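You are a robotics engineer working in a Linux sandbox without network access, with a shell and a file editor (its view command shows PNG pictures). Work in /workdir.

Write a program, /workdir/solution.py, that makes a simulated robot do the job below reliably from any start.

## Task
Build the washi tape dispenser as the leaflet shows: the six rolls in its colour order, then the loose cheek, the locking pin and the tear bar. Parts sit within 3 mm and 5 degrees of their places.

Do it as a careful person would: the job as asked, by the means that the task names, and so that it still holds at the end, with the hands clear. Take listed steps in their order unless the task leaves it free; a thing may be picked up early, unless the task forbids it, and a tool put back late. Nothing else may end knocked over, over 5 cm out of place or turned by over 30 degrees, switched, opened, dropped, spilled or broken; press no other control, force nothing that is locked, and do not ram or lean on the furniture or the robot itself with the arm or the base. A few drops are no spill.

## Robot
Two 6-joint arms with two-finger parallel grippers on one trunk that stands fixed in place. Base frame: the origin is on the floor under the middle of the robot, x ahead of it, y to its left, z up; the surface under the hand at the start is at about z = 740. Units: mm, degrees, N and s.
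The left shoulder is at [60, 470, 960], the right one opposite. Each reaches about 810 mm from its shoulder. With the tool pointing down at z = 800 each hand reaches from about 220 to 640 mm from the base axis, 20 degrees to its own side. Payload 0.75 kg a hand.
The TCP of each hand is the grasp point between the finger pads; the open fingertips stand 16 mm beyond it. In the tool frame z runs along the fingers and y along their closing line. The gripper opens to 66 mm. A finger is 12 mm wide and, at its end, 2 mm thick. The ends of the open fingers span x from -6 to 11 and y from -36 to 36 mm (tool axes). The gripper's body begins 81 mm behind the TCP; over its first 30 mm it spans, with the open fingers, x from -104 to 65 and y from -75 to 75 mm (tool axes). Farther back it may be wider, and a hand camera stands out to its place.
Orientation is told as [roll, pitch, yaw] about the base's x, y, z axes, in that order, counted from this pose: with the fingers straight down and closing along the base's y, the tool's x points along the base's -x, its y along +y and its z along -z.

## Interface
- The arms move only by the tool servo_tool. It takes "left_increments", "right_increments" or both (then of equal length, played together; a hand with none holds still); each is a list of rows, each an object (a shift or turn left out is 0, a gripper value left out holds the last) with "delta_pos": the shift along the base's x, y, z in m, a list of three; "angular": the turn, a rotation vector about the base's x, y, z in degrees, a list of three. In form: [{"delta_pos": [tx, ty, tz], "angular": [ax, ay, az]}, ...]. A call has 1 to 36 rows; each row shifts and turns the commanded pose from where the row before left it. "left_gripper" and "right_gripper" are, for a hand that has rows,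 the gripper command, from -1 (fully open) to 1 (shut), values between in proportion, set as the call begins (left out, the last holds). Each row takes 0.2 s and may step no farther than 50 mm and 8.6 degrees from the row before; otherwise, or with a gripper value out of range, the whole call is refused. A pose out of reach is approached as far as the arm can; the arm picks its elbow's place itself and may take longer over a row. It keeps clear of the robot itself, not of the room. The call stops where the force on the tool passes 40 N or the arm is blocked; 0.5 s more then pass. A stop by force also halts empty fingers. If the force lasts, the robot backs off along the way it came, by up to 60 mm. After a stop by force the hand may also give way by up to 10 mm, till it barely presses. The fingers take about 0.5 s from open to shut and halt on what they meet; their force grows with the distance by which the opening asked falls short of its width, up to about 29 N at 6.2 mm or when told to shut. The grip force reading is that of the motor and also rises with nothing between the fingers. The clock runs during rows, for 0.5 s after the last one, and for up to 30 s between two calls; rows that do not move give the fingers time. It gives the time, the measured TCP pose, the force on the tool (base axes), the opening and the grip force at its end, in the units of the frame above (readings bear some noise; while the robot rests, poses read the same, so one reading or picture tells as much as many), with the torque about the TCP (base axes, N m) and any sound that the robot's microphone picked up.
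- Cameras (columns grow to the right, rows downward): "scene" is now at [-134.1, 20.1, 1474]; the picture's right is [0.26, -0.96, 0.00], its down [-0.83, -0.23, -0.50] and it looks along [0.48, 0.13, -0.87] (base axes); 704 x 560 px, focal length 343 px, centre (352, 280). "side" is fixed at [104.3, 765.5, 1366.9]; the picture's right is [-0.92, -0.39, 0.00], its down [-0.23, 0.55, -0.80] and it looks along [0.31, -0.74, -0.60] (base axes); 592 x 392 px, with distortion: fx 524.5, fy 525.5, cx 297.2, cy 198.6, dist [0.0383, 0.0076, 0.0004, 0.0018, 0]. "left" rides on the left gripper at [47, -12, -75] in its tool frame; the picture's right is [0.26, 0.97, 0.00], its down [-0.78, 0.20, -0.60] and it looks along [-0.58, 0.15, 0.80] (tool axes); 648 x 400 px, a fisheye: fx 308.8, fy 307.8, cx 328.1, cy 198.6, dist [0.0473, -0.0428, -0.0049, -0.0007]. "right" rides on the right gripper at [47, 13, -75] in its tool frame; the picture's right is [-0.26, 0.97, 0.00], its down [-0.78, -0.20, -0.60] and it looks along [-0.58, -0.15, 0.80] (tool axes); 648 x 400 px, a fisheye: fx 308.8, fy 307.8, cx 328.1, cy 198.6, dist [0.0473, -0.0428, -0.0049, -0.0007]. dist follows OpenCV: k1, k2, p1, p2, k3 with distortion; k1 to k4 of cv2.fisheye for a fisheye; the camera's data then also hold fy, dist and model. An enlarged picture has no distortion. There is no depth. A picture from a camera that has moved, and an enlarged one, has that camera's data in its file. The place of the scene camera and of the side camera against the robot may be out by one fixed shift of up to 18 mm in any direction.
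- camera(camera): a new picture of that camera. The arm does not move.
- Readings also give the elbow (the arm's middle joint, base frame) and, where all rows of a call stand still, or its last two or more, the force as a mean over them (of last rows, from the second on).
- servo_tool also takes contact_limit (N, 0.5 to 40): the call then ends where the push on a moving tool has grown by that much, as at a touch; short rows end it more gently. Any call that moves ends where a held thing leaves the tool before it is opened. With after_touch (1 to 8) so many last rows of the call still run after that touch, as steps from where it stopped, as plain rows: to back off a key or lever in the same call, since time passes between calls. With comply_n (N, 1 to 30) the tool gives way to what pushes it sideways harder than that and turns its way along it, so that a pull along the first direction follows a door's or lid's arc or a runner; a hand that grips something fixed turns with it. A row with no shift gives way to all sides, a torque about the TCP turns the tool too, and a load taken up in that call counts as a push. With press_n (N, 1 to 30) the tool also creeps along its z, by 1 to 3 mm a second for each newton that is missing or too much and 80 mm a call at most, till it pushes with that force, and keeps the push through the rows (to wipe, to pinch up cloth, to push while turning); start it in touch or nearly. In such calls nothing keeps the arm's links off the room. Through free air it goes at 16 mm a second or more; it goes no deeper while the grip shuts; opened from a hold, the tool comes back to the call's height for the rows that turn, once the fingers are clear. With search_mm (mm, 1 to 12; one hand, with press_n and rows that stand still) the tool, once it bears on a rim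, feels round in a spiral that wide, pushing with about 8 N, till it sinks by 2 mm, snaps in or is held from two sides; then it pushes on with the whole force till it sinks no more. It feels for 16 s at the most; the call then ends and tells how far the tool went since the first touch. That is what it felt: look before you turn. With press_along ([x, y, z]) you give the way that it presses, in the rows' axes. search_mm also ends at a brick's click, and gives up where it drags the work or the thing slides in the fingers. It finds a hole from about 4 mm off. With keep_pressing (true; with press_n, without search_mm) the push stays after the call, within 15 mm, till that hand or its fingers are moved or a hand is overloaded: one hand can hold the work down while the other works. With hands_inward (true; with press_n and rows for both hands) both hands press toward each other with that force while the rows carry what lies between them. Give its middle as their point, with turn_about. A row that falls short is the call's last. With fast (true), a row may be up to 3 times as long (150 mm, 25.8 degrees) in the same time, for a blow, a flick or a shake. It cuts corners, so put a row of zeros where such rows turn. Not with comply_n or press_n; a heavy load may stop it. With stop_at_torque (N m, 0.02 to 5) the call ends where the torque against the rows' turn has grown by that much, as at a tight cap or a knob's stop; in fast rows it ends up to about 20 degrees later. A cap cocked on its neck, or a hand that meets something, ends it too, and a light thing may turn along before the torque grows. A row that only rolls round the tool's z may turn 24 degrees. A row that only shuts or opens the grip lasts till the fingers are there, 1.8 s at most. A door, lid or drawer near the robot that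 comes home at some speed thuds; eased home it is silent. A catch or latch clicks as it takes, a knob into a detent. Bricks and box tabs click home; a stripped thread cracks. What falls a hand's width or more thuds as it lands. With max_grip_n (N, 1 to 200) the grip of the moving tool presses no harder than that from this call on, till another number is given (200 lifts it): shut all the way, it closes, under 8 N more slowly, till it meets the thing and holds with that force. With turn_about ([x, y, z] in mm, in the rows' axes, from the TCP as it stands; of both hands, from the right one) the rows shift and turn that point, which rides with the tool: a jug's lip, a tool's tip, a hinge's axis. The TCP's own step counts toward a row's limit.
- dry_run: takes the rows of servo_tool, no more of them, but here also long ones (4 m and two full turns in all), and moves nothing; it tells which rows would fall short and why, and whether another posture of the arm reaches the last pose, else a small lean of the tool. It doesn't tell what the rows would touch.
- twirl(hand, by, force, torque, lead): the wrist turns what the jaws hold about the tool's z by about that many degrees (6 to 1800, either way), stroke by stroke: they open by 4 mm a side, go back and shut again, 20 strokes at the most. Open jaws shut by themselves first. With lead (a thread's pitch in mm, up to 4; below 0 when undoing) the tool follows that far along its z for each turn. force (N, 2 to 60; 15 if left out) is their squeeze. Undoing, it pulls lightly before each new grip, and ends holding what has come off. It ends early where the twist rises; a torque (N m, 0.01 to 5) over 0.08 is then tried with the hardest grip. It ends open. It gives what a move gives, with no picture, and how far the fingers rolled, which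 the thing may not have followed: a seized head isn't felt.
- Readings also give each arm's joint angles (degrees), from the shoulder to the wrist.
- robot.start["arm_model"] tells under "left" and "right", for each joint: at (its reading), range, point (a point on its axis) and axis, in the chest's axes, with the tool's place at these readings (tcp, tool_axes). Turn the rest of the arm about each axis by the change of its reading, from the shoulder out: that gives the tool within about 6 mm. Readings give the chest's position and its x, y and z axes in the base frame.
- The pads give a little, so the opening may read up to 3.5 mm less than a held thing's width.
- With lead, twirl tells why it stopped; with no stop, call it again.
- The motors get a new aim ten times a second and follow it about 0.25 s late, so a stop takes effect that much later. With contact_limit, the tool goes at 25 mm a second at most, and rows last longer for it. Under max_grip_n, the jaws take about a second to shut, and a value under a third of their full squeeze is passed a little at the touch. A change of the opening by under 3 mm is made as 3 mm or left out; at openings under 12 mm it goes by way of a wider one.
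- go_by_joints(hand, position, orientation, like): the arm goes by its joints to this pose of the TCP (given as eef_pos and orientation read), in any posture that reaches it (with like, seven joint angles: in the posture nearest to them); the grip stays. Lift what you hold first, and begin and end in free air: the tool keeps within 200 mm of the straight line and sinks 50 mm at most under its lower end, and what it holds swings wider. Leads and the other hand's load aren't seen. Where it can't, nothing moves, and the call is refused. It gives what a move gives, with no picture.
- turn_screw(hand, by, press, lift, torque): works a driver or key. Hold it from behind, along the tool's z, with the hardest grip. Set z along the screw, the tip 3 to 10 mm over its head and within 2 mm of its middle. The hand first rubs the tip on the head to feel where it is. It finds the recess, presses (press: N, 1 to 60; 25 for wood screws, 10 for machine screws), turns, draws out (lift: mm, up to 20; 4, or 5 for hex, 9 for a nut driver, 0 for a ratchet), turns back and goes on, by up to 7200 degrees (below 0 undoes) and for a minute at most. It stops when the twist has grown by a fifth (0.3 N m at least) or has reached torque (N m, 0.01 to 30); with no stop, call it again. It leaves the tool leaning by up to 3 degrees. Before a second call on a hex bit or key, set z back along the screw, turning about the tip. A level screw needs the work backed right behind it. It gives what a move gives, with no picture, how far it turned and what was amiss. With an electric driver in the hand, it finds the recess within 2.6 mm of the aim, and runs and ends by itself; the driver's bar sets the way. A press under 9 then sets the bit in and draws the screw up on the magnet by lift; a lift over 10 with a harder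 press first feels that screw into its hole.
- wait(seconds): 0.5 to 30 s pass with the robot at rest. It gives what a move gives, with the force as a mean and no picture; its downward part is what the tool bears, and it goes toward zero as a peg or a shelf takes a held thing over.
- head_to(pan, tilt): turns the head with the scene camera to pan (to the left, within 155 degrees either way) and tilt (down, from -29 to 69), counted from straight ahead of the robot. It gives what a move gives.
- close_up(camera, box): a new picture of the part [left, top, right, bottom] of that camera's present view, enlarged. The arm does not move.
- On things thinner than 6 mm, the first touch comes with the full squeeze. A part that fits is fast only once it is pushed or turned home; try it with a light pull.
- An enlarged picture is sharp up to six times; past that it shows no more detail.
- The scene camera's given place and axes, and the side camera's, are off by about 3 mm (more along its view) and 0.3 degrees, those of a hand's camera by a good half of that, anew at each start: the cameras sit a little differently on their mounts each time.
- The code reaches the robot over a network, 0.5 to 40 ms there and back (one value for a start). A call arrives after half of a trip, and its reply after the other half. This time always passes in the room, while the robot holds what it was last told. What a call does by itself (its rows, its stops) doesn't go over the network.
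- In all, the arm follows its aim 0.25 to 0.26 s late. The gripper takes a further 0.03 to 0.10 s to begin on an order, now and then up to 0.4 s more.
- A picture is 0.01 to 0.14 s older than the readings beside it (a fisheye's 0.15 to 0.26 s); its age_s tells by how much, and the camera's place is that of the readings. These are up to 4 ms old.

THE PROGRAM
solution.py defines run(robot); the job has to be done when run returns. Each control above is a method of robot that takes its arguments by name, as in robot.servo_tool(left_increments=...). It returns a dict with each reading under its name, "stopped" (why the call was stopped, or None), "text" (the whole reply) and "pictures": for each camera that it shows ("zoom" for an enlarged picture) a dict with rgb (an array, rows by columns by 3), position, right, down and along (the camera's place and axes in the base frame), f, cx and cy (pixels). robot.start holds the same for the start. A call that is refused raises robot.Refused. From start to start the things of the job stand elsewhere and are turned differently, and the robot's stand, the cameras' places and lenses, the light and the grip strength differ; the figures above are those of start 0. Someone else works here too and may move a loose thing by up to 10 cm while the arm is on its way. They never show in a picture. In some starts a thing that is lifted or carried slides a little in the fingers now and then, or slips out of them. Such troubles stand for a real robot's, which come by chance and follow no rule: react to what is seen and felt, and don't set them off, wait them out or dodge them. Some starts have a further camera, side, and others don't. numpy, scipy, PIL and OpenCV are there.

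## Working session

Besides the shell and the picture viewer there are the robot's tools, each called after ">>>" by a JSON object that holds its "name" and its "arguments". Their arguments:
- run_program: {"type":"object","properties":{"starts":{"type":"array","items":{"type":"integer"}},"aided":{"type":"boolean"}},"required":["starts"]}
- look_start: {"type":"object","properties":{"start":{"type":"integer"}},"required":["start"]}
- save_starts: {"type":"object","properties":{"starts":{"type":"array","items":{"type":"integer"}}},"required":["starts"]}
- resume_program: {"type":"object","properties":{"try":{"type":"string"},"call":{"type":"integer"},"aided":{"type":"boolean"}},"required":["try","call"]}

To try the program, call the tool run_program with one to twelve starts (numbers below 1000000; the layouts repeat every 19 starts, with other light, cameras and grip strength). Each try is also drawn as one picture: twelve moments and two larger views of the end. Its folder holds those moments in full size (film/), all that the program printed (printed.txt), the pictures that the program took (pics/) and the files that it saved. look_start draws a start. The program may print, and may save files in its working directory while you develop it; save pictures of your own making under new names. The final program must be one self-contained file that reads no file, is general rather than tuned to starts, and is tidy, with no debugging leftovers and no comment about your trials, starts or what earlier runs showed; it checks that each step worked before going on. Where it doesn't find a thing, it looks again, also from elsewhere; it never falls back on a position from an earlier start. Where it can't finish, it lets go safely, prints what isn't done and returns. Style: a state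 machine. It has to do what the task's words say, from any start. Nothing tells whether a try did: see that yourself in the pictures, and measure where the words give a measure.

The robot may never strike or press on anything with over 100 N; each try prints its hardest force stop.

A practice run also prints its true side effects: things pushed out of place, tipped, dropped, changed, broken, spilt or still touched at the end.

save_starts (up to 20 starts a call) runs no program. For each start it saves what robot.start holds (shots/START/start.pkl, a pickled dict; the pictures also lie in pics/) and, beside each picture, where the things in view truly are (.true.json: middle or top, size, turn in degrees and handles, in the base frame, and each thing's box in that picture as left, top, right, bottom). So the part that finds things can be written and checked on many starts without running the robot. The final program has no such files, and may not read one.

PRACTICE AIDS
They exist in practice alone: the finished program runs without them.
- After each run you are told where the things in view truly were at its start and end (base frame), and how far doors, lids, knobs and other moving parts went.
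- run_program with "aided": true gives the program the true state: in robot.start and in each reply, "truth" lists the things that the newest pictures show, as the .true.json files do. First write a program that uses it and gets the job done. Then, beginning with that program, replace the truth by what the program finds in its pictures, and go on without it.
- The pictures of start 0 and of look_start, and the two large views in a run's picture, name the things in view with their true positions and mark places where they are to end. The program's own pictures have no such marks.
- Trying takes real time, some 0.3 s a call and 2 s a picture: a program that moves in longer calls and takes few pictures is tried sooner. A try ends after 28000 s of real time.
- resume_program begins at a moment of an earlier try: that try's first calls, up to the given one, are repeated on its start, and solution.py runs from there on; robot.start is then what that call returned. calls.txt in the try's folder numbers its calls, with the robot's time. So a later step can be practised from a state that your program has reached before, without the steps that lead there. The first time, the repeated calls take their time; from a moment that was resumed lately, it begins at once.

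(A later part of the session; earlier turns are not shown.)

```bash
cd /workdir && cat src/10_geom.py src/20_mesh.py src/25_palette.py src/27_parts.py
```

```text
"""Builds the washi tape dispenser: six rolls in the leaflet's order, cheek, pin and tear bar.

Every part has a small polygon model. Models are fitted to enlarged pictures, first of the head
camera to find things, then of the hand cameras to set a held part against the stand. Lengths are
in mm, angles in degrees, poses are 4x4 matrices in the base frame.
"""
import itertools
import time
from collections import Counter
from dataclasses import dataclass, replace

import cv2
import numpy as np
from scipy.spatial.transform import Rotation


# ---------------------------------------------------------------- poses

def unit(v):
    return np.asarray(v, float) / (np.linalg.norm(v) + 1e-12)


def rot(vector):
    """Rotation matrix of a rotation vector in degrees."""
    return cv2.Rodrigues(np.radians(np.asarray(vector, float)))[0]


def rotvec(matrix):
    return Rotation.from_matrix(matrix[:3, :3]).as_rotvec(degrees=True)


def pose(position=(0, 0, 0), rotation=None):
    out = np.eye(4)
    out[:3, 3] = position
    if rotation is not None:
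        out[:3, :3] = rotation
    return out


def shift(x=0.0, y=0.0, z=0.0):
    return pose((x, y, z))


def turn(x=0.0, y=0.0, z=0.0):
    return pose(rotation=rot((x, y, z)))


def inv(t):
    return pose(-t[:3, :3].T @ t[:3, 3], t[:3, :3].T)


def apply(t, points):
    return np.asarray(points, float) @ t[:3, :3].T + t[:3, 3]


def change(a, b):
    """The step from one pose to another as six numbers: shift, then rotation vector."""
    return np.r_[b[:3, 3] - a[:3, 3], rotvec(b[:3, :3] @ a[:3, :3].T)]


def changed(a, step):
    return pose(a[:3, 3] + step[:3], rot(step[3:]) @ a[:3, :3])


def gap(a, b):
    """Distance and angle between two poses."""
    return np.linalg.norm(change(a, b).reshape(2, 3), axis=1)


def yaw_of(t):
    return np.degrees(np.arctan2(t[1, 0], t[0, 0]))


def angle(a, b):
    return np.degrees(np.arccos(np.clip(unit(a) @ unit(b), -1, 1)))


def swing(a, b):
    """The smallest rotation that takes direction a to direction b."""
    return rot(unit(np.cross(a, b)) * angle(a, b))


# ---------------------------------------------------------------- models

MATERIALS = ('grey', 'black', 'teal', 'wood', 'walnut', 'brass',
             'blue', 'yellow', 'red', 'green', 'purple', 'orange')
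GREY, BLACK, TEAL, WOOD, WALNUT, BRASS = range(6)
COLOURS = MATERIALS[6:]


class Mesh:
    """Closed solids of flat faces. A solid is a list of equally long rings joined by quads.

    A face that is seen at a slope under graze only mirrors the table, and its edges don't show.
    tips tells by their middles which edges are short but telling; these count more.
    """

    def __init__(self, *solids, graze=1e-5, tips=None):
        points, faces, self.graze = np.zeros((0, 3)), [], graze
        for rings, paint, closed in solids:
            count, size = np.shape(rings)[:2]
            own, index = np.unique(np.concatenate(rings), axis=0, return_index=True, return_inverse=True)[1:]
            index = own[index].reshape(count, size) + len(points)
            points, paint = np.vstack([points, *rings]), np.broadcast_to(paint, count)
            hull = [(index[np.ix_([i, (i + 1) % count], [j, (j + 1) % size])].ravel()[[0, 1, 3, 2]], paint[i])
                    for i in range(count - (not closed)) for j in range(size)]
            if not closed:
                hull += [(index[0, ::-1], paint[0]), (index[-1], paint[-1])]
            way = 1 if sum(self.area(points[f]) @ points[f[0]] for f, _ in hull) > 0 else -1
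            corners = [frozenset(f) for f, _ in hull]
            faces += [(f[::way], p) for f, p in hull if corners.count(frozenset(f)) == 1]
        self.points, self.faces, self.paint = points, [f for f, _ in faces], np.array([p for _, p in faces])
        self.normals = np.array([unit(self.area(self.points[f])) for f in self.faces])
        self.anchors = np.array([f[0] for f in self.faces])
        shared = {}
        for k, face in enumerate(self.faces):
            for a, b in zip(face, np.roll(face, -1)):
                shared.setdefault((min(a, b), max(a, b)), []).append(k)
        self.edges, self.sides = np.array(list(shared)), np.array(list(shared.values()))
        one, other = self.sides.T
        self.stress = np.where(tips(*points[self.edges].mean(1).T), 4, 1) if tips else np.ones(len(self.edges))
        self.marked = ((self.normals[one] * self.normals[other]).sum(1) < 0.5) | (self.paint[one] != self.paint[other])

    def seen(self, where):
        """At this pose in a camera's frame: the points, the faces' normals and offsets, and which faces show."""
        points, normals = apply(where, self.points), self.normals @ where[:3, :3].T
        offsets = (normals * points[self.anchors]).sum(1)
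        return points, normals, offsets, offsets < -self.graze * np.linalg.norm(points.mean(0))

    @staticmethod
    def area(polygon):
        return np.cross(polygon, np.roll(polygon, -1, 0)).sum(0)


def rounded(corners, steps=4):
    """Outline through corners (u, v, radius), each rounded by its radius."""
    out = []
    for before, here, after in zip(np.roll(corners, 1, 0), np.array(corners, float), np.roll(corners, -1, 0)):
        if here[2] == 0:
            out.append(here[:2])
            continue
        a, b = unit(before[:2] - here[:2]), unit(after[:2] - here[:2])
        half = np.radians(angle(a, b)) / 2
        centre = here[:2] + unit(a + b) * here[2] / np.sin(half)
        ends = [here[:2] + d * here[2] / np.tan(half) - centre for d in (a, b)]
        out += [centre + here[2] * unit(ends[0] * (1 - s) + ends[1] * s) for s in np.linspace(0, 1, steps + 1)]
    return np.array(out)


def oblong(u, v, radius=0.0):
    return rounded([(-u, -v, radius), (u, -v, radius), (u, v, radius), (-u, v, radius)], 3)


def circle(radius, count=32):
    a = np.arange(count) * 2 * np.pi / count
    return radius * np.c_[np.cos(a), np.sin(a)]


def solid(axis, sections, paint, at=(0, 0, 0), closed=False):
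    """A solid along an axis from sections (place on the axis, outline in the other two axes)."""
    return [np.insert(outline, axis, s, axis=1) + at for s, outline in sections], paint, closed


def lathe(axis, profile, paint, at=(0, 0, 0), closed=False):
    return solid(axis, [(s, circle(r)) for s, r in profile], paint, at, closed)


def cuboid(size, paint, at):
    return solid(2, [(s * size[2] / 2, oblong(size[0] / 2, size[1] / 2)) for s in (-1, 1)], paint, at)


# Tones of each material, counted from the table's: mean, spread and the three correlations.
PALETTE = (
    ('grey', (0.00, 0.00, -0.14), (0.019, 0.024, 0.165), (-0.25, -0.11, 0.10)),
    ('grey', (0.03, -0.04, -0.66), (0.035, 0.045, 0.217), (-0.72, -0.17, 0.17)),
    ('black', (0.02, 0.00, -1.67), (0.030, 0.036, 0.286), (0.10, -0.16, 0.18)),
    ('teal', (-0.21, 0.04, -0.87), (0.039, 0.027, 0.225), (-0.13, -0.05, 0.43)),
    ('wood', (0.26, -0.32, -0.54), (0.033, 0.054, 0.246), (-0.71, -0.17, 0.20)),
    ('wood', (0.165, -0.16, -0.55), (0.033, 0.040, 0.180), (-0.60, 0.00, 0.00)),
    ('walnut', (0.23, -0.14, -1.18), (0.057, 0.070, 0.265), (-0.82, -0.25, 0.22)),
    ('brass', (0.41, -0.91, -1.42), (0.071, 0.104, 0.254), (-0.28, -0.85, 0.19)),
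    ('brass', (0.24, -0.76, -0.53), (0.019, 0.050, 0.168), (-0.32, -0.30, 0.19)),
    ('blue', (-0.27, 0.38, -0.67), (0.054, 0.049, 0.331), (-0.79, 0.51, -0.43)),
    ('blue', (-0.39, 0.47, -0.59), (0.055, 0.038, 0.161), (-0.73, 0.13, -0.01)),
    ('yellow', (0.17, -0.79, -0.47), (0.029, 0.106, 0.337), (-0.65, -0.72, 0.52)),
    ('yellow', (0.17, -0.92, -0.30), (0.021, 0.075, 0.180), (-0.27, -0.49, 0.21)),
    ('red', (0.85, -0.05, -0.68), (0.133, 0.031, 0.183), (-0.30, -0.52, 0.45)),
    ('red', (0.94, -0.07, -1.25), (0.060, 0.030, 0.310), (-0.21, 0.55, -0.26)),
    ('green', (-0.41, -0.35, -0.71), (0.052, 0.042, 0.295), (0.68, 0.30, 0.49)),
    ('green', (-0.54, -0.42, -0.63), (0.037, 0.035, 0.174), (0.57, -0.04, 0.28)),
    ('purple', (0.29, 0.46, -0.64), (0.056, 0.070, 0.380), (0.82, -0.78, -0.55)),
    ('purple', (0.35, 0.59, -0.49), (0.031, 0.045, 0.154), (0.70, -0.19, -0.03)),
    ('orange', (0.55, -0.63, -0.91), (0.053, 0.115, 0.351), (-0.83, -0.54, 0.30)),
    ('orange', (0.55, -0.67, -0.44), (0.037, 0.114, 0.169), (-0.82, -0.51, 0.54)),
)


# ---------------------------------------------------------------- the things of the job

TABLE = 740.0
# The stand's x runs along the axle from the fixed cheek to the tenon; the slots lie toward -y.
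AXLE = shift(0, 7, 56)
ROLL_PLACES = [AXLE @ shift(x, 0, -1.7) for x in -51.8 + 15.71 * np.arange(6)]
CHEEK_PLACE, PIN_PLACE, BAR_PLACE = AXLE @ shift(43), shift(55.2, 7, 12), shift(-12.5, -32, 44)
CHEEK_OUTLINE = rounded([(-50, -44, 0), (30, -44, 0), (30, 28, 11.6), (-24.1, 28, 7.9), (-28, 6, 0), (-36.3, 6, 1.9),
                         (-36.3, -6, 0), (-41.7, -6, 0), (-41.7, 6, 1.9), (-50, 6, 1.9)])
SHEET = turn(x=62)


@dataclass(eq=False)
class Kind:
    """What is known of a sort of thing.

    blocks: (centre, half size, rounding about x) of the room it takes. lies: how it can rest, above
    the table. period: the turn about the vertical that leaves it alike. wobble: its tilt at rest.
    proof: the share of its outline that a picture must bear out.
    """
    mesh: Mesh
    blocks: list
    material: int
    lies: list
    period: float = 360.0
    wobble: float = 0.1
    proof: float = 0.68


def stand_kind():
    at = AXLE[:3, 3]
    plate = [(z, oblong(87.5 - cut, 49 - cut, 3.8 - cut))
             for z, cut in ((0, 3.5), (1.05, 1.05), (3.5, 0), (8.5, 0), (10.95, 1.05), (12, 3.5))]
    mesh = Mesh(solid(2, plate, TEAL), solid(0, [(-76, CHEEK_OUTLINE), (-60, CHEEK_OUTLINE)], WOOD, at),
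                lathe(0, [(-60, 13.6), (32, 13.6), (35, 10.6)], WOOD, at),
                solid(0, [(x, oblong(h, h, 0.8)) for x, h in ((35, 9.1), (67.5, 9.1), (70, 6.6))], WOOD, at),
                lathe(2, [(8, 3.65), (9.15, 3.65)], WALNUT, at + (55.2, 0, 0)))
    blocks = [((0, 0, 6), (87.5, 49, 6), 0), ((-68, 9, 48), (8, 28, 36), 8), ((-68, -31, 37), (8, 12, 25), 0),
              ((-12.5, 7, 56), (47.5, 13.5, 13.5), 13.5), ((52.5, 7, 56), (17.5, 9, 9), 0)]
    return Kind(mesh, blocks, TEAL, [shift()])


def roll_kind(colour):
    paint = MATERIALS.index(colour)
    section = [(-7.5, 15.35), (-7.5, 16.3), (-7.5, 22.2), (7.5, 22.2), (7.5, 16.3), (7.5, 15.35)]
    mesh = Mesh(lathe(0, section, [GREY, paint, paint, paint, GREY, GREY], closed=True))
    lies = [shift(z=27), shift(z=22.2), shift(z=7.5) @ turn(y=-90)]
    return Kind(mesh, [((0, 0, 0), (7.5, 22, 22), 22)], paint, lies, 180, 1.0)


def cheek_kind():
    hole = [(-9.6, -44), (-9.6, -9.6), (-9.6, 9.6), (9.6, 9.6), (9.6, -9.6), (-9.6, -9.6), (-9.6, -44)]
    outline = np.vstack([CHEEK_OUTLINE[:1], hole, CHEEK_OUTLINE[1:]])
    lies = [shift(z=44), shift(z=8) @ turn(y=90), shift(z=8) @ turn(y=-90), shift(z=30) @ turn(x=-90)]
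    return Kind(Mesh(solid(0, [(-8, outline), (8, outline)], WOOD)),
                [((0, 2, -8), (8, 28, 36), 8), ((0, -38, -19), (8, 12, 25), 0)], WOOD, lies)


def pin_kind():
    mesh = Mesh(lathe(2, [(0, 0.9), (1.1, 2.2), (3.6, 2.95), (76.5, 2.95)], BRASS),
                lathe(2, [(76.5, 8), (89, 8), (90.2, 7.75), (91.1, 7.1), (91.75, 6.2), (92, 5)], WALNUT),
                tips=lambda x, y, z: z < 4)
    return Kind(mesh, [((0, 0, 38), (3, 3, 38), 0), ((0, 0, 84), (8, 8, 8), 0)], BRASS,
                [shift(z=4), shift(z=3) @ turn(y=86.2)], 360, 1.5)


def bar_kind():
    outline = np.array([(-69, 32), (-69, 6), (-45, 6), (-45, 0), (45, 0), (45, 6), (69, 6), (69, 32)], float)
    return Kind(Mesh(solid(1, [(-2, outline), (2, outline)], BRASS), graze=0.2, tips=lambda x, y, z: (abs(x) > 68) & (z > 31)),
                [((0, 0, 19), (69, 2, 13), 0), ((0, 0, 3), (45, 2, 3), 0)], BRASS,
                [shift(z=20), shift(z=2) @ turn(x=90)], 360, 1.0)


def rest_kind():
    half = np.array([(26, 0), (26, 4.6), (21.5, 4.6), (21.5, 10), (13.4, 10), (13.4, 4.6)])
    outline = np.vstack([half, half[::-1] * (-1, 1)])
    return Kind(Mesh(solid(0, [(-85, outline), (85, outline)], WALNUT)),
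                [((0, 0, 2.5), (85, 26, 2.5), 0), ((0, 0, 5), (85, 21.5, 5), 0)], WALNUT, [shift()], 180, proof=0.55)


def block_kind():
    return Kind(Mesh(cuboid((195, 44, 26), WALNUT, (0, 0, 13))), [((0, 0, 13), (97.5, 22, 13), 0)], WALNUT,
                [shift()], 180, proof=0.5)


def leaflet_kind():
    outline = np.array([(0, 0), (193, 0), (141, 265)], float)
    blocks = [((0, 100 + z * 0.27, z), (210, 95 - z * 0.27 + 5, 10), 0) for z in range(10, 271, 20)]
    return Kind(Mesh(solid(0, [(-210, outline), (210, outline)], GREY)), blocks, GREY, [shift()])


def deck_kind():
    """The robot's own plate, which reaches over the near edge of the table."""
    return Kind(Mesh(cuboid((300, 1100, 20), BLACK, (0, 0, 0))), [((0, 0, 0), (150, 550, 10), 0)], GREY, [shift()])
```

```bash
cd /workdir && cat src/30_vision.py
```

```text
# ---------------------------------------------------------------- pictures

class Node:
    """A frame that rides on its parent: a thing with a model, a hand or a camera."""

    def __init__(self, name, local, parent=None, mesh=None):
        self.name, self.local, self.parent, self.mesh = name, local, parent, mesh

    @property
    def pose(self):
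        return self.local if self.parent is None else self.parent.pose @ self.local

    @property
    def located(self):
        return self.local is not None and (self.parent is None or self.parent.located)

    def put(self, where, parent=None):
        self.parent = parent
        self.local = where if parent is None else inv(parent.pose) @ where

    def rides_on(self, node):
        return self is node or (self.parent is not None and self.parent.rides_on(node))


def camera_pose(picture):
    axes = np.array([picture['right'], picture['down'], picture['along']], float).T
    u, _, v = np.linalg.svd(axes)
    return pose(picture['position'], u @ v)


def tones(rgb):
    """Per pixel: log red over green, log blue over green, log brightness."""
    level = np.log(np.asarray(rgb, np.float32) + 8)
    red, green, blue = np.moveaxis(level, -1, 0)
    return np.stack([red - green, blue - green, (red + 2 * green + blue) / 4], -1)


def classify(tone):
    """Share of each material in explaining tones that are counted from the table's."""
    flat = tone.reshape(-1, 3)
    out = np.zeros((len(MATERIALS), len(flat)), np.float32)
    for name, mean, spread, ties in PALETTE:
        cov = np.eye(3)
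        cov[[0, 0, 1], [1, 2, 2]] = cov[[1, 2, 2], [0, 0, 1]] = ties
        root = np.linalg.inv(np.linalg.cholesky(cov * np.outer(spread, spread))).astype(np.float32)
        d = (flat - np.float32(mean)) @ root.T
        out[MATERIALS.index(name)] += np.prod(np.diag(root)) / (1 + np.einsum('ij,ij->i', d, d) / 8) ** 6
    out /= out.sum(0) + 1e-4
    return out.reshape((-1,) + tone.shape[:-1])


class View:
    """An enlarged picture, white-balanced on the table, and the camera frame that took it.

    white is the table's tone in that camera; without it, it is taken from this picture.
    """

    def __init__(self, picture, camera, white=None):
        self.camera, self.rgb = camera, picture['rgb']
        self.f, self.centre = picture['f'], np.array([picture['cx'], picture['cy']]) - 0.5
        self.size = np.array(self.rgb.shape[1::-1])
        self.tone = tones(cv2.GaussianBlur(np.float32(self.rgb), (0, 0), 0.9))
        self.white = self.work_area_tone() if white is None else white
        self.tone -= self.table_tone(self.white)
        self.share = classify(self.tone)
        shadow = self.plate_shadow()
        self.share[BLACK] -= shadow
        self.share[GREY] += shadow

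    def plate_shadow(self):
        """Narrow dark strips beside the stand's plate are table in shadow, not parts of the robot."""
        strips = cv2.morphologyEx(self.share[BLACK], cv2.MORPH_TOPHAT, np.ones((15, 15), np.uint8))
        plate = cv2.erode(np.uint8(self.share[TEAL] > 0.5), np.ones((5, 5), np.uint8))
        return strips * cv2.dilate(plate, np.ones((31, 31), np.uint8))

    def work_area_tone(self):
        v, u = np.mgrid[:self.size[1]:4, :self.size[0]:4].reshape(2, -1)
        x, y, _ = self.on_level(np.c_[u, v], TABLE).T
        tone = self.tone[v, u][(x > 250) & (x < 620) & (np.abs(y) < 450)]
        return np.median(tone[tone[:, 2] > np.percentile(tone[:, 2], 80) - 0.5], 0)

    def table_tone(self, white):
        tone = self.tone[::6, ::6].reshape(-1, 3)
        plain = tone[(np.linalg.norm(tone[:, :2] - white[:2], axis=1) < 0.12) & (tone[:, 2] > white[2] - 0.6)]
        return np.median(plain, 0) if len(plain) > 300 else white

    def pixels(self, local):
        return self.f * local[..., :2] / np.maximum(local[..., 2:], 1e-3) + self.centre

    def project(self, points):
        return self.pixels(apply(inv(self.camera.pose), points))

    def on_level(self, pixels, height):
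        """Where the rays of these pixels meet a level plane."""
        camera = self.camera.pose
        flat = (np.asarray(pixels, float) - self.centre) / self.f
        rays = np.insert(flat, 2, 1.0, axis=-1) @ camera[:3, :3].T
        return camera[:3, 3] + rays * (height - camera[2, 3]) / np.minimum(rays[..., 2:], -1e-3)

    def render(self, things, scale=1.0):
        """Inverse depth, material and index of the thing for each pixel (-1 where there is none)."""
        width, height = (self.size * scale).astype(int)
        near = np.zeros((height, width), np.float32)
        paint, owner = np.full((2, height, width), -1, np.int8)
        f, centre = self.f * scale, (self.centre + 0.5) * scale - 0.5
        xs, ys = np.float32((np.arange(width) - centre[0]) / f), np.float32((np.arange(height) - centre[1]) / f)
        for number, thing in enumerate(things):
            mesh = thing.mesh
            points, normals, offsets, shows = mesh.seen(inv(self.camera.pose) @ thing.pose)
            paints = np.where(shows, mesh.paint, GREY)
            flat = f * points[:, :2] / np.maximum(points[:, 2:], 8) + centre
            if points[:, 2].max() < 8 or (flat.max(0) < 0).any() or (flat.min(0) > (width, height)).any():
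                continue
            fixed, depths = np.round(flat * 8).astype(np.int32), np.maximum(points[:, 2], 8).tolist()
            for k in np.flatnonzero(offsets < -1e-3):
                corners = fixed[mesh.faces[k]]
                x, y, w, h = cv2.boundingRect(corners >> 3)
                x0, y0, x1, y1 = max(x, 0), max(y, 0), min(x + w + 1, width), min(y + h + 1, height)
                if x1 <= x0 or y1 <= y0:
                    continue
                mask = cv2.fillPoly(np.zeros((y1 - y0, x1 - x0), np.uint8), [corners - (8 * x0, 8 * y0)], 1, shift=3)
                a, b, c = (normals[k] / offsets[k]).tolist()
                own = [depths[i] for i in mesh.faces[k]]
                value = np.minimum(a * xs[x0:x1] + (b * ys[y0:y1] + c)[:, None], 1 / min(own))
                box = np.s_[y0:y1, x0:x1]
                wins = (value > near[box]) & mask.view(bool)
                near[box][wins], paint[box][wins], owner[box][wins] = value[wins], paints[k], number
        return near, paint, owner

    def best_shift(self, things, wanted, limit, scale=0.25):
        """The shift in pixels that best lays the wanted things on their materials, and its gain."""
        _, paint, owner = self.render(things, scale)
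        own = np.isin(owner, [things.index(thing) for thing in wanted])
        pad = int(limit * scale)
        score = np.zeros((2 * pad + 1, 2 * pad + 1), np.float32)
        small = lambda layer: cv2.resize(layer, paint.shape[::-1], interpolation=cv2.INTER_AREA)
        for k in np.unique(paint[own & (paint > BLACK)]):
            proof = (1.6 * small(self.share[k]) + 0.6 * small(self.share[BLACK]) - 0.6) * (own | (paint != k))
            score += cv2.matchTemplate(np.pad(proof, pad), np.float32(own & (paint == k)), cv2.TM_CCORR)
        score -= 0.02 * np.hypot(*np.mgrid[-pad:pad + 1, -pad:pad + 1])
        best = np.unravel_index(score.argmax(), score.shape)
        return (np.array(best[::-1]) - pad) / scale, float(score[best])

    def contours(self, things, wanted):
        """Points on the visible edges of the wanted things, with the materials on their two sides."""
        near, paint, _ = self.render(things)
        farthest, out = cv2.erode(near, np.ones((3, 3), np.uint8)), []
        for thing in wanted:
            t, mesh = inv(self.camera.pose) @ thing.pose, thing.mesh
            points, _, _, front = mesh.seen(t)
            front = front[mesh.sides]
            shown = (front[:, 0] != front[:, 1]) | (front.all(1) & mesh.marked)
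            shown &= (points[mesh.edges, 2] > 8).all(1)
            edges = mesh.edges[shown]
            span = np.diff(self.pixels(points)[edges], axis=1)[:, 0]
            length = np.linalg.norm(span, axis=1) + 1e-6
            count = np.clip(np.round(length / 5), 1, 150).astype(int)
            which = np.repeat(np.arange(len(edges)), count)
            along = (np.arange(len(which)) - (np.cumsum(count) - count)[which] + 0.5) / count[which]
            ends = mesh.points[edges[which]]
            model = ends[:, 0] + along[:, None] * (ends[:, 1] - ends[:, 0])
            local = apply(t, model)
            at, normal = self.pixels(local), (span[:, ::-1] * (1, -1) / length[:, None])[which]
            keep = np.flatnonzero(((at > 5) & (at < self.size - 6)).all(1))
            look = lambda image, step: image[tuple(np.round(at[keep] + step * normal[keep]).astype(int).T[::-1])]
            keep = keep[look(farthest, 0) * (local[keep, 2] - 0.6) < 1]
            sides = np.maximum(np.c_[look(paint, -3), look(paint, 3)], GREY)
            telling = (sides != BLACK).all(1) & (np.sort(sides) != (WOOD, BRASS)).any(1)
            keep, sides = keep[telling], sides[telling]
            step = np.abs(look(near, -3) - look(near, 3)) * local[keep, 2] ** 2
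            weight = np.minimum(length / count / 5, 1) * mesh.stress[shown]
            if len(keep):
                out.append(Contour(self, thing, model[keep], normal[keep], sides, weight[which][keep], step))
        return out


class Contour:
    """Edge points of one thing in one view, and where the picture shows them."""

    def __init__(self, view, thing, model, normal, sides, weight, step):
        self.view, self.thing, self.model, self.normal, self.sides = view, thing, model, normal, sides
        self.plain = sides[:, 0] == sides[:, 1]
        self.weight = weight * np.where(self.plain, np.where(step > 4, 0.4, 0.2), 1.0)

    def match(self, reach):
        """Searches across each edge for the step that best parts its two materials."""
        view, count = self.view, len(self.model)
        at = view.project(apply(self.thing.pose, self.model))
        steps = np.arange(-reach - 4, reach + 5)
        line = at[:, None] + steps[:, None] * self.normal[:, None]
        aside = 1.5 * (self.normal[:, ::-1] * (1, -1))[:, None]
        read = lambda image, where: cv2.remap(image, np.float32(where), None, cv2.INTER_LINEAR, None, cv2.BORDER_REPLICATE)
        level = np.float32(view.rgb)
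        level = sum(read(level, line + k * aside) for k in (-1, 0, 1)) / 3
        level = cv2.GaussianBlur(level, (5, 1), 0.9)
        slope = np.linalg.norm(level[:, 5:-3] - level[:, 3:-5], axis=2) / (level.mean((1, 2))[:, None] + 15)
        share = np.array([read(layer, line) for layer in view.share])
        before = lambda p: sum(p[:, k:k + 2 * reach + 1] for k in range(3)) / 3
        after = lambda p: sum(p[:, 6 + k:6 + k + 2 * reach + 1] for k in range(3)) / 3

        def parts():
            first, second = (share[self.sides[:, k], np.arange(count)] for k in (0, 1))
            return np.where(self.plain[:, None], 0.6 * np.minimum(before(first), after(first)),
                            (before(first) - after(first) + after(second) - before(second)) / 2)

        parting = parts()
        share[BRASS] += share[WOOD]  # pale brass has the tone of wood
        parting = np.maximum(parting, parts())
        dark = np.maximum(before(share[BLACK]), after(share[BLACK]))
        peak = np.zeros_like(slope, bool)
        peak[:, 1:-1] = (slope[:, 1:-1] >= slope[:, :-2]) & (slope[:, 1:-1] > slope[:, 2:])
        quality = peak * np.clip(parting, 0, 1) * np.clip((slope - 0.03) / 0.12, 0, 1) * (dark < 0.5)
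        best = (quality * np.sqrt(slope) / (1 + (steps[4:-4] / reach) ** 2)).argmax(1).clip(1, 2 * reach - 1)
        a, b, c = (slope[np.arange(count), best + k] for k in (-1, 0, 1))
        offset = best - reach + np.clip((c - a) / np.maximum(4 * b - 2 * a - 2 * c, 1e-6), -0.5, 0.5)
        self.quality = np.clip(quality[np.arange(count), best] * 2.5, 0, 1)
        self.found = at + offset[:, None] * self.normal
        self.open = dark[:, reach] < 0.5

    def misses(self):
        """Pixels between model and picture across each edge, the points, and the pixels' slope by them."""
        view = self.view
        points = apply(self.thing.pose, self.model)
        camera = view.camera.pose
        local = apply(inv(camera), points)
        miss = ((view.pixels(local) - self.found) * self.normal).sum(1)
        slope = np.c_[self.normal, -(self.normal * local[:, :2]).sum(1) / local[:, 2]] * view.f / local[:, 2:]
        return miss, points, slope @ camera[:3, :3].T

    def jacobian(self, nodes, points, slope):
        blocks = []
        for node in nodes:
            sign = int(self.thing.rides_on(node)) - int(self.view.camera.rides_on(node))
            axes = sign * (np.eye(3) if node.parent is None else node.parent.pose[:3, :3])
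            blocks += [slope @ axes, np.radians(np.cross(points - node.pose[:3, 3], slope) @ axes)]
        return np.hstack(blocks)


class Fit:
    """Moves the free frames till the edges of the wanted things lie on those in the views.

    free gives for each frame how far it may be off (mm and degrees, in its parent's axes), counted
    from where it is now or from the local pose given for it in origins.
    """

    def __init__(self, views, things, wanted, free, reaches=(14, 9, 5, 3), origins=None):
        nodes = list(free)
        origin = [(origins or {}).get(node, node.local) for node in nodes]
        stiffness = 1 / np.maximum(np.concatenate([free[node] for node in nodes]), 1e-3) ** 2
        for reach in reaches:
            self.contours = [c for view in views for c in view.contours(things, wanted)]
            for scale in (reach / 2, reach / 3.5):
                for contour in self.contours:
                    contour.match(reach)
                for _ in range(3):
                    normal = np.diag(stiffness)
                    pull = stiffness * np.concatenate([change(o, n.local) for o, n in zip(origin, nodes)])
                    for contour in self.contours:
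                        miss, points, slope = contour.misses()
                        rows = contour.jacobian(nodes, points, slope)
                        weight = 0.5 * contour.weight * contour.quality / (1 + (miss / scale) ** 2) ** 2
                        normal += rows.T @ (rows * weight[:, None])
                        pull += rows.T @ (weight * miss)
                    for node, step in zip(nodes, np.linalg.solve(normal, -pull).reshape(-1, 6)):
                        node.local = changed(node.local, step)
        self.doubt = dict(zip(nodes, np.sqrt(np.diag(np.linalg.inv(normal))).reshape(-1, 6)))

    def outline(self, thing, within=1.8):
        """Pixels of the thing's unhidden outline: those that the pictures bear out, and all of them."""
        agreed = total = 0.0
        for contour in self.contours:
            if contour.thing is thing:
                weight = 5 * contour.weight * contour.open * ~contour.plain
                agreed += weight @ (contour.quality / (1 + (contour.misses()[0] / within) ** 4))
                total += weight.sum()
        return agreed, total

    def support(self, thing, within=1.8):
        """The share of the thing's outline that the pictures bear out, and its length in pixels."""
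        agreed, total = self.outline(thing, within)
        return agreed / (total + 10), agreed
```

```bash
cd /workdir && cat src/40_world.py
```

```text
# ---------------------------------------------------------------- what lies where

class Trouble(Exception):
    """A step has not worked out."""


class Thing(Node):
    def __init__(self, name, kind):
        super().__init__(name, None, None, kind.mesh)
        self.kind, self.leaning = kind, False
        points = kind.mesh.points
        self.middle = (points.min(0) + points.max(0)) / 2
        self.radius = np.linalg.norm(points - self.middle, axis=1).max()
        self.cloud = np.vstack([box_points(*block, 9) for block in kind.blocks])

    @property
    def centre(self):
        return apply(self.pose, self.middle)

    def slack(self, far=2.0):
        """How far the thing may be from where it is thought to rest."""
        if self.parent is not None:
            return [far, far / 2, far / 2, 1.5, 1.5, 1.5]
        tilt = 4 * far if self.leaning else self.kind.wobble
        return [far, far, tilt / 2, tilt, tilt, far]

    def leans(self):
        """Poses aslant of those in which the thing can rest, with its lowest point on the table."""
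        turned = [turn(x=tilt) @ turn(z=about) @ lie
                  for lie in self.kind.lies for tilt in (14, 35) for about in range(0, 360, 45)]
        return [shift(z=-apply(lie, self.mesh.points)[:, 2].min()) @ lie for lie in turned]

    def distance(self, points, where=None):
        """Distance of points from the thing; below zero inside it."""
        local, out = apply(inv(self.pose if where is None else where), points), np.inf
        for centre, half, rounding in self.kind.blocks:
            q = np.abs(local - centre) - half
            across = np.hypot(*np.maximum(q[:, 1:] + rounding, 0).T) + np.minimum(q[:, 1:].max(1) + rounding, 0) - rounding
            out = np.minimum(out, np.hypot(np.maximum(q[:, 0], 0), np.maximum(across, 0))
                             + np.minimum(np.maximum(q[:, 0], across), 0))
        return out


def box_points(centre, half, rounding, step):
    """Points on the skin of a box whose edges along x are rounded."""
    grid = np.stack(np.meshgrid(*[np.linspace(-1, 1, int(2 * h / step) + 2) for h in half]), -1).reshape(-1, 3)
    points = grid[np.abs(grid).max(1) == 1] * half
    core = np.clip(points[:, 1:], rounding - np.array(half[1:]), np.array(half[1:]) - rounding)
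    out = points[:, 1:] - core
    points[:, 1:] = core + out * np.minimum(1, rounding / (np.linalg.norm(out, axis=1, keepdims=True) + 1e-9))
    return points + centre


def clearance(points, margins, things):
    """The least room that the points have beyond their margins, against the things and the table."""
    least = (points[:, 2] - TABLE - margins).min()
    margins = np.broadcast_to(margins, len(points))
    for thing in things:
        near = np.linalg.norm(points - thing.centre, axis=1) < thing.radius + margins + 30
        if near.any():
            least = min(least, (thing.distance(points[near]) - margins[near]).min())
    return min(least, 30.0)


class Head:
    """The scene camera: finds things anywhere on the table."""

    def __init__(self, robot, things):
        self.robot, self.things = robot, things
        self.mount = Node('head', shift())
        self.camera = Node('scene', shift(), self.mount)
        self.white, self.whole, self.views, self.wide = None, None, [], None
        self.error = np.zeros(6)

    def aim(self, pan, tilt):
        self.robot.head_to(pan=pan, tilt=tilt)
        picture = self.robot.camera(camera='scene')['pictures']['scene']
        given = camera_pose(picture)
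        self.given = pose(given[:3, 3])
        self.mount.local, self.camera.local = changed(self.given, self.error), pose(rotation=given[:3, :3])
        self.whole = View(picture, self.camera, self.white)
        self.white = self.whole.white
        self.forget()

    def forget(self):
        """Something has moved, so the pictures at hand are stale."""
        self.views, self.wide = [], None

    def known(self):
        return [thing for thing in self.things if thing.located]

    def enlarged(self, points):
        pixels, size = self.whole.project(points), self.whole.size
        half = np.clip((np.ptp(pixels, axis=0) / size).max(), 1 / 6, 1) * size / 2
        middle = np.clip((pixels.min(0) + pixels.max(0)) / 2, half, size - half)
        box = [int(round(n)) for n in np.r_[middle - half, middle + half]]
        return View(self.robot.close_up(camera='scene', box=box)['pictures']['zoom'], self.camera, self.white)

    def overview(self):
        if self.wide is None:
            self.wide = self.enlarged([(200, 520, TABLE), (200, -520, TABLE), (900, 0, 1050)])
        return self.wide

    def view_of(self, point, radius):
        """An enlarged picture that holds this ball."""
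        ball = point + radius * np.vstack([np.eye(3), -np.eye(3)])
        for view in self.views:
            pixels = view.project(ball)
            if (pixels > 0).all() and (pixels < view.size).all():
                return view
        self.views.append(self.enlarged(point + (ball - point) * 1.15))
        return self.views[-1]

    def sightings(self, thing):
        """Spots on the table where unexplained patches of the thing's material show, best first."""
        view, materials = self.overview(), [thing.kind.material]
        if BRASS in materials:  # from afar, thin brass blurs into yellow
            materials.append(MATERIALS.index('yellow'))
        others = [other for other in self.known() if other is not thing]
        _, paint, owner = view.render(others)
        sheet = np.isin(owner, [k for k, other in enumerate(others) if other.name == 'leaflet'])
        told = cv2.dilate(np.uint8(np.isin(paint, materials) | sheet), np.ones((5, 5), np.uint8))
        patch = np.uint8((view.share[materials].sum(0) > 0.4) & (told == 0))
        patch = cv2.morphologyEx(patch, cv2.MORPH_CLOSE, np.ones((3, 3), np.uint8))
        _, _, stats, centres = cv2.connectedComponentsWithStats(patch)
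        height = apply(thing.kind.lies[0], thing.middle)[2]
        spots, found = view.on_level(centres[1:], TABLE + height), []
        plain = cv2.blur(view.share[GREY], (61, 61))
        for spot, pixel, area in zip(spots, centres[1:].astype(int), stats[1:, cv2.CC_STAT_AREA]):
            size = area * (np.linalg.norm(spot - self.camera.pose[:3, 3]) / view.f / thing.radius) ** 2
            if area >= 6 and 120 < spot[0] < 950 and abs(spot[1]) < 750:
                found.append((abs(np.log(size / 0.8)) - 3 * plain[pixel[1], pixel[0]], spot))
        return [spot for _, spot in sorted(found, key=lambda item: item[0])]

    def guesses(self, thing, view, spot, lies, limit):
        """The likeliest resting poses near a spot, by the match of outline and materials."""
        things, found = [other for other in self.known() if other is not thing] + [thing], []
        for lie in lies:
            round_ = np.ptp(apply(lie, thing.mesh.points), axis=0)
            period = 1 if abs(round_[0] - round_[1]) < 1 else thing.kind.period
            for yaw in np.arange(0, period, 15 if thing.radius < 60 else 10):
                where = shift(z=TABLE) @ turn(z=yaw) @ lie
                centre = apply(where, thing.middle)
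                where[:2, 3] += (view.on_level(view.project(spot), centre[2]) - centre)[:2]
                thing.put(where)
                step, gain = view.best_shift(things, [thing], limit)
                found.append((gain, pose(view.on_level(view.project(thing.centre) + step, centre[2]) - thing.centre) @ where))
        return [where for gain, where in sorted(found, key=lambda item: -item[0])[:4] if gain > 0]

    def settle(self, thing, view, far=6.0, reaches=(18, 10, 5, 3)):
        """Fits one loose thing; tells how well and over what length its outline is borne out."""
        wanted = [other for other in self.known() if other.rides_on(thing)]
        return Fit([view], self.known(), wanted, {thing: thing.slack(far)}, reaches).support(thing)

    def borne(self, thing):
        """Whether the thing rests on the table or on a holder, as far as the holders are known."""
        points = apply(thing.pose, thing.cloud)
        holders = [other for other in self.things if other.kind.material == WALNUT]
        return points[:, 2].min() < TABLE + 2.5 or any(not other.located or other.distance(points).min() < 3 for other in holders)

    def lower(self, thing):
        """Its distance is hard to see, so a leaning thing is moved along the line of sight till it touches."""
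        ray, others = unit(thing.centre - self.camera.pose[:3, 3]), [other for other in self.known() if other is not thing]
        for where in (pose(ray * step) @ thing.pose for step in np.arange(-15, 15, 0.5)):
            if clearance(apply(where, thing.cloud), 0.0, others) < 0:
                return thing.put(where)

    def find(self, thing, leaning=False):
        """Looks for a loose thing where it last was, then all over the table; with leaning, in any pose."""
        best = thing.kind.proof, None
        if thing.located and thing.parent is None:
            share, length = self.settle(thing, self.view_of(thing.centre, thing.radius + 15), 2.0, (8, 5, 3))
            if share > thing.kind.proof + 0.07 and length > 80:
                return True
            best = max(best, (share * min(length / 120, 1), thing.local), key=lambda item: item[0])
        thing.put(None)
        thing.leaning = leaning or thing.leaning and best[1] is not None
        spots = self.sightings(thing)[:5]
        for lies, spot in itertools.product([thing.leans()] if leaning else (thing.kind.lies[:1], thing.kind.lies[1:]), spots):
            view = self.view_of(spot, thing.radius + 30)
            for where in self.guesses(thing, view, spot, lies, 110):
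                thing.put(where)
                share, length = self.settle(thing, view)
                if leaning:
                    self.lower(thing)
                if share * min(length / 120, 1) > best[0] and (leaning or self.borne(thing)):
                    best = share * min(length / 120, 1), thing.local
            if best[0] > thing.kind.proof + 0.12:
                break
        thing.put(best[1])
        return thing.located

    def level(self):
        """Sets the camera's height and tilt by the known sizes of all that rests on the table."""
        loose = [thing for thing in self.known() if thing.kind.material != GREY and thing.parent is None]
        free = {self.mount: [0, 0, 12, 0.3, 0.3, 0], **{thing: thing.slack(20) for thing in loose}}
        Fit(self.views, self.known(), loose, free, (9, 5, 3), {self.mount: self.given})
        self.error = change(self.given, self.mount.local)

    def free_table(self, points):
        """Which of these points on the table plane do lie on the table."""
        view = self.overview()
        deck = [thing for thing in self.known() if thing.name == 'deck']
        standing, hidden = (cv2.dilate(np.uint8(view.render(things)[2] >= 0), np.ones((13, 13), np.uint8)) > 0
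                            for things in ([thing for thing in self.known() if thing not in deck], deck))
        bare = ((cv2.blur(view.share[GREY], (3, 3)) > 0.5) | standing) & ~hidden
        bare = cv2.erode(np.uint8(bare), np.ones((5, 5), np.uint8))
        u, v = np.moveaxis(np.clip(view.project(points), 0, view.size - 1).astype(int), -1, 0)
        return bare[v, u] > 0


class Leaflet:
    """The sheet on its easel: a title over four by three panels, of which 2 to 7 each add a roll."""

    CORNERS = np.array([(x, y) for y in (273, 186, 99) for x in (-200, -100, 0, 100)], float)
    INK = np.vstack([[(x, 288) for x in range(-180, 121, 30)], CORNERS[1:7] + (64, -54), CORNERS[1:7] + (88, -9),
                     [(-175, 213), (-150, 206), (-125, 206), (20, 44), (45, 54), (50, 35), (75, 31)],
                     [(x, y) for x in (112, 150, 190) for y in (28, 69)]])
    PAPER = np.vstack([CORNERS[:11] + (50, -9), CORNERS[:11] + (32, -7), CORNERS[[0, 7, 8, 9, 10]] + (14, -81),
                       CORNERS[:8] + (90, -30), [(150, 288), (175, 288), (125, 15), (175, 15), (182, 83)]])

    def __init__(self, head, thing):
        self.head, self.thing = head, thing

    @staticmethod
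    def on_sheet(points):
        return apply(SHEET, np.insert(np.asarray(points, float), 2, 0, axis=-1))

    def contrast(self, view, guesses, blur):
        """For each (x, y, yaw): how much darker the picture is at the sheet's ink than at its paper."""
        shade = cv2.GaussianBlur(view.tone[..., 2], (0, 0), blur * view.f / 1000).clip(-1.0, 0.0)
        marks, out = self.on_sheet(np.vstack([self.INK, self.PAPER])), np.zeros(len(guesses))
        for yaw in np.unique(guesses[:, 2]):
            rows = guesses[:, 2] == yaw
            points = apply(turn(z=yaw), marks) + np.insert(guesses[rows, :2], 2, TABLE, axis=1)[:, None]
            seen = cv2.remap(shade, np.float32(view.project(points)), None, cv2.INTER_LINEAR, None, cv2.BORDER_CONSTANT, -0.4)
            ink, paper = seen[:, :len(self.INK)], seen[:, len(self.INK):]
            out[rows] = paper.mean(1) - ink.mean(1) - paper.std(1) / 2
        return out

    def search(self, view, around, spans, steps, blur):
        axes = [middle + np.arange(-span, span + 0.1, step) for middle, span, step in zip(around, spans, steps)]
        guesses = np.stack(np.meshgrid(*axes), -1).reshape(-1, 3)
        scores = self.contrast(view, guesses, blur)
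        return guesses[scores.argmax()], scores.max()

    def find(self):
        view = self.head.overview()
        best, _ = self.search(view, (620, 50, -90), (280, 500, 80), (8, 8, 5), 5)
        best, score = self.search(view, best, (12, 12, 6), (2, 2, 1), 2)
        self.thing.put(shift(best[0], best[1], TABLE) @ turn(z=best[2]) if score > 0.3 else None)
        return score > 0.3

    def read(self):
        """The rolls' colours in the order of the panels, or None where they can't be told."""
        where = self.thing.pose
        view = self.head.enlarged(apply(where, self.on_sheet([(x, y) for x in (-220, 220) for y in (-10, 310)])))
        best, _ = self.search(view, (where[0, 3], where[1, 3], yaw_of(where)), (10, 10, 3), (1, 1, 0.5), 2)
        self.thing.put(shift(best[0], best[1], TABLE) @ turn(z=best[2]))
        patches = [np.mgrid[78:99, -20:1].reshape(2, -1).T, np.mgrid[55:76, -70:-38].reshape(2, -1).T]
        votes = []
        for corner in self.CORNERS[1:7]:
            pixels = view.project(apply(self.thing.pose, self.on_sheet(corner + np.vstack(patches))))
            u, v = np.clip(pixels, 0, view.size - 1).astype(int).T
            votes.append(view.share[-len(COLOURS):, v, u].mean(1))
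        order = [COLOURS[k] for k in np.argmax(votes, 1)]
        return order if len(set(order)) == len(COLOURS) and np.max(votes, 1).min() > 0.03 else None
```

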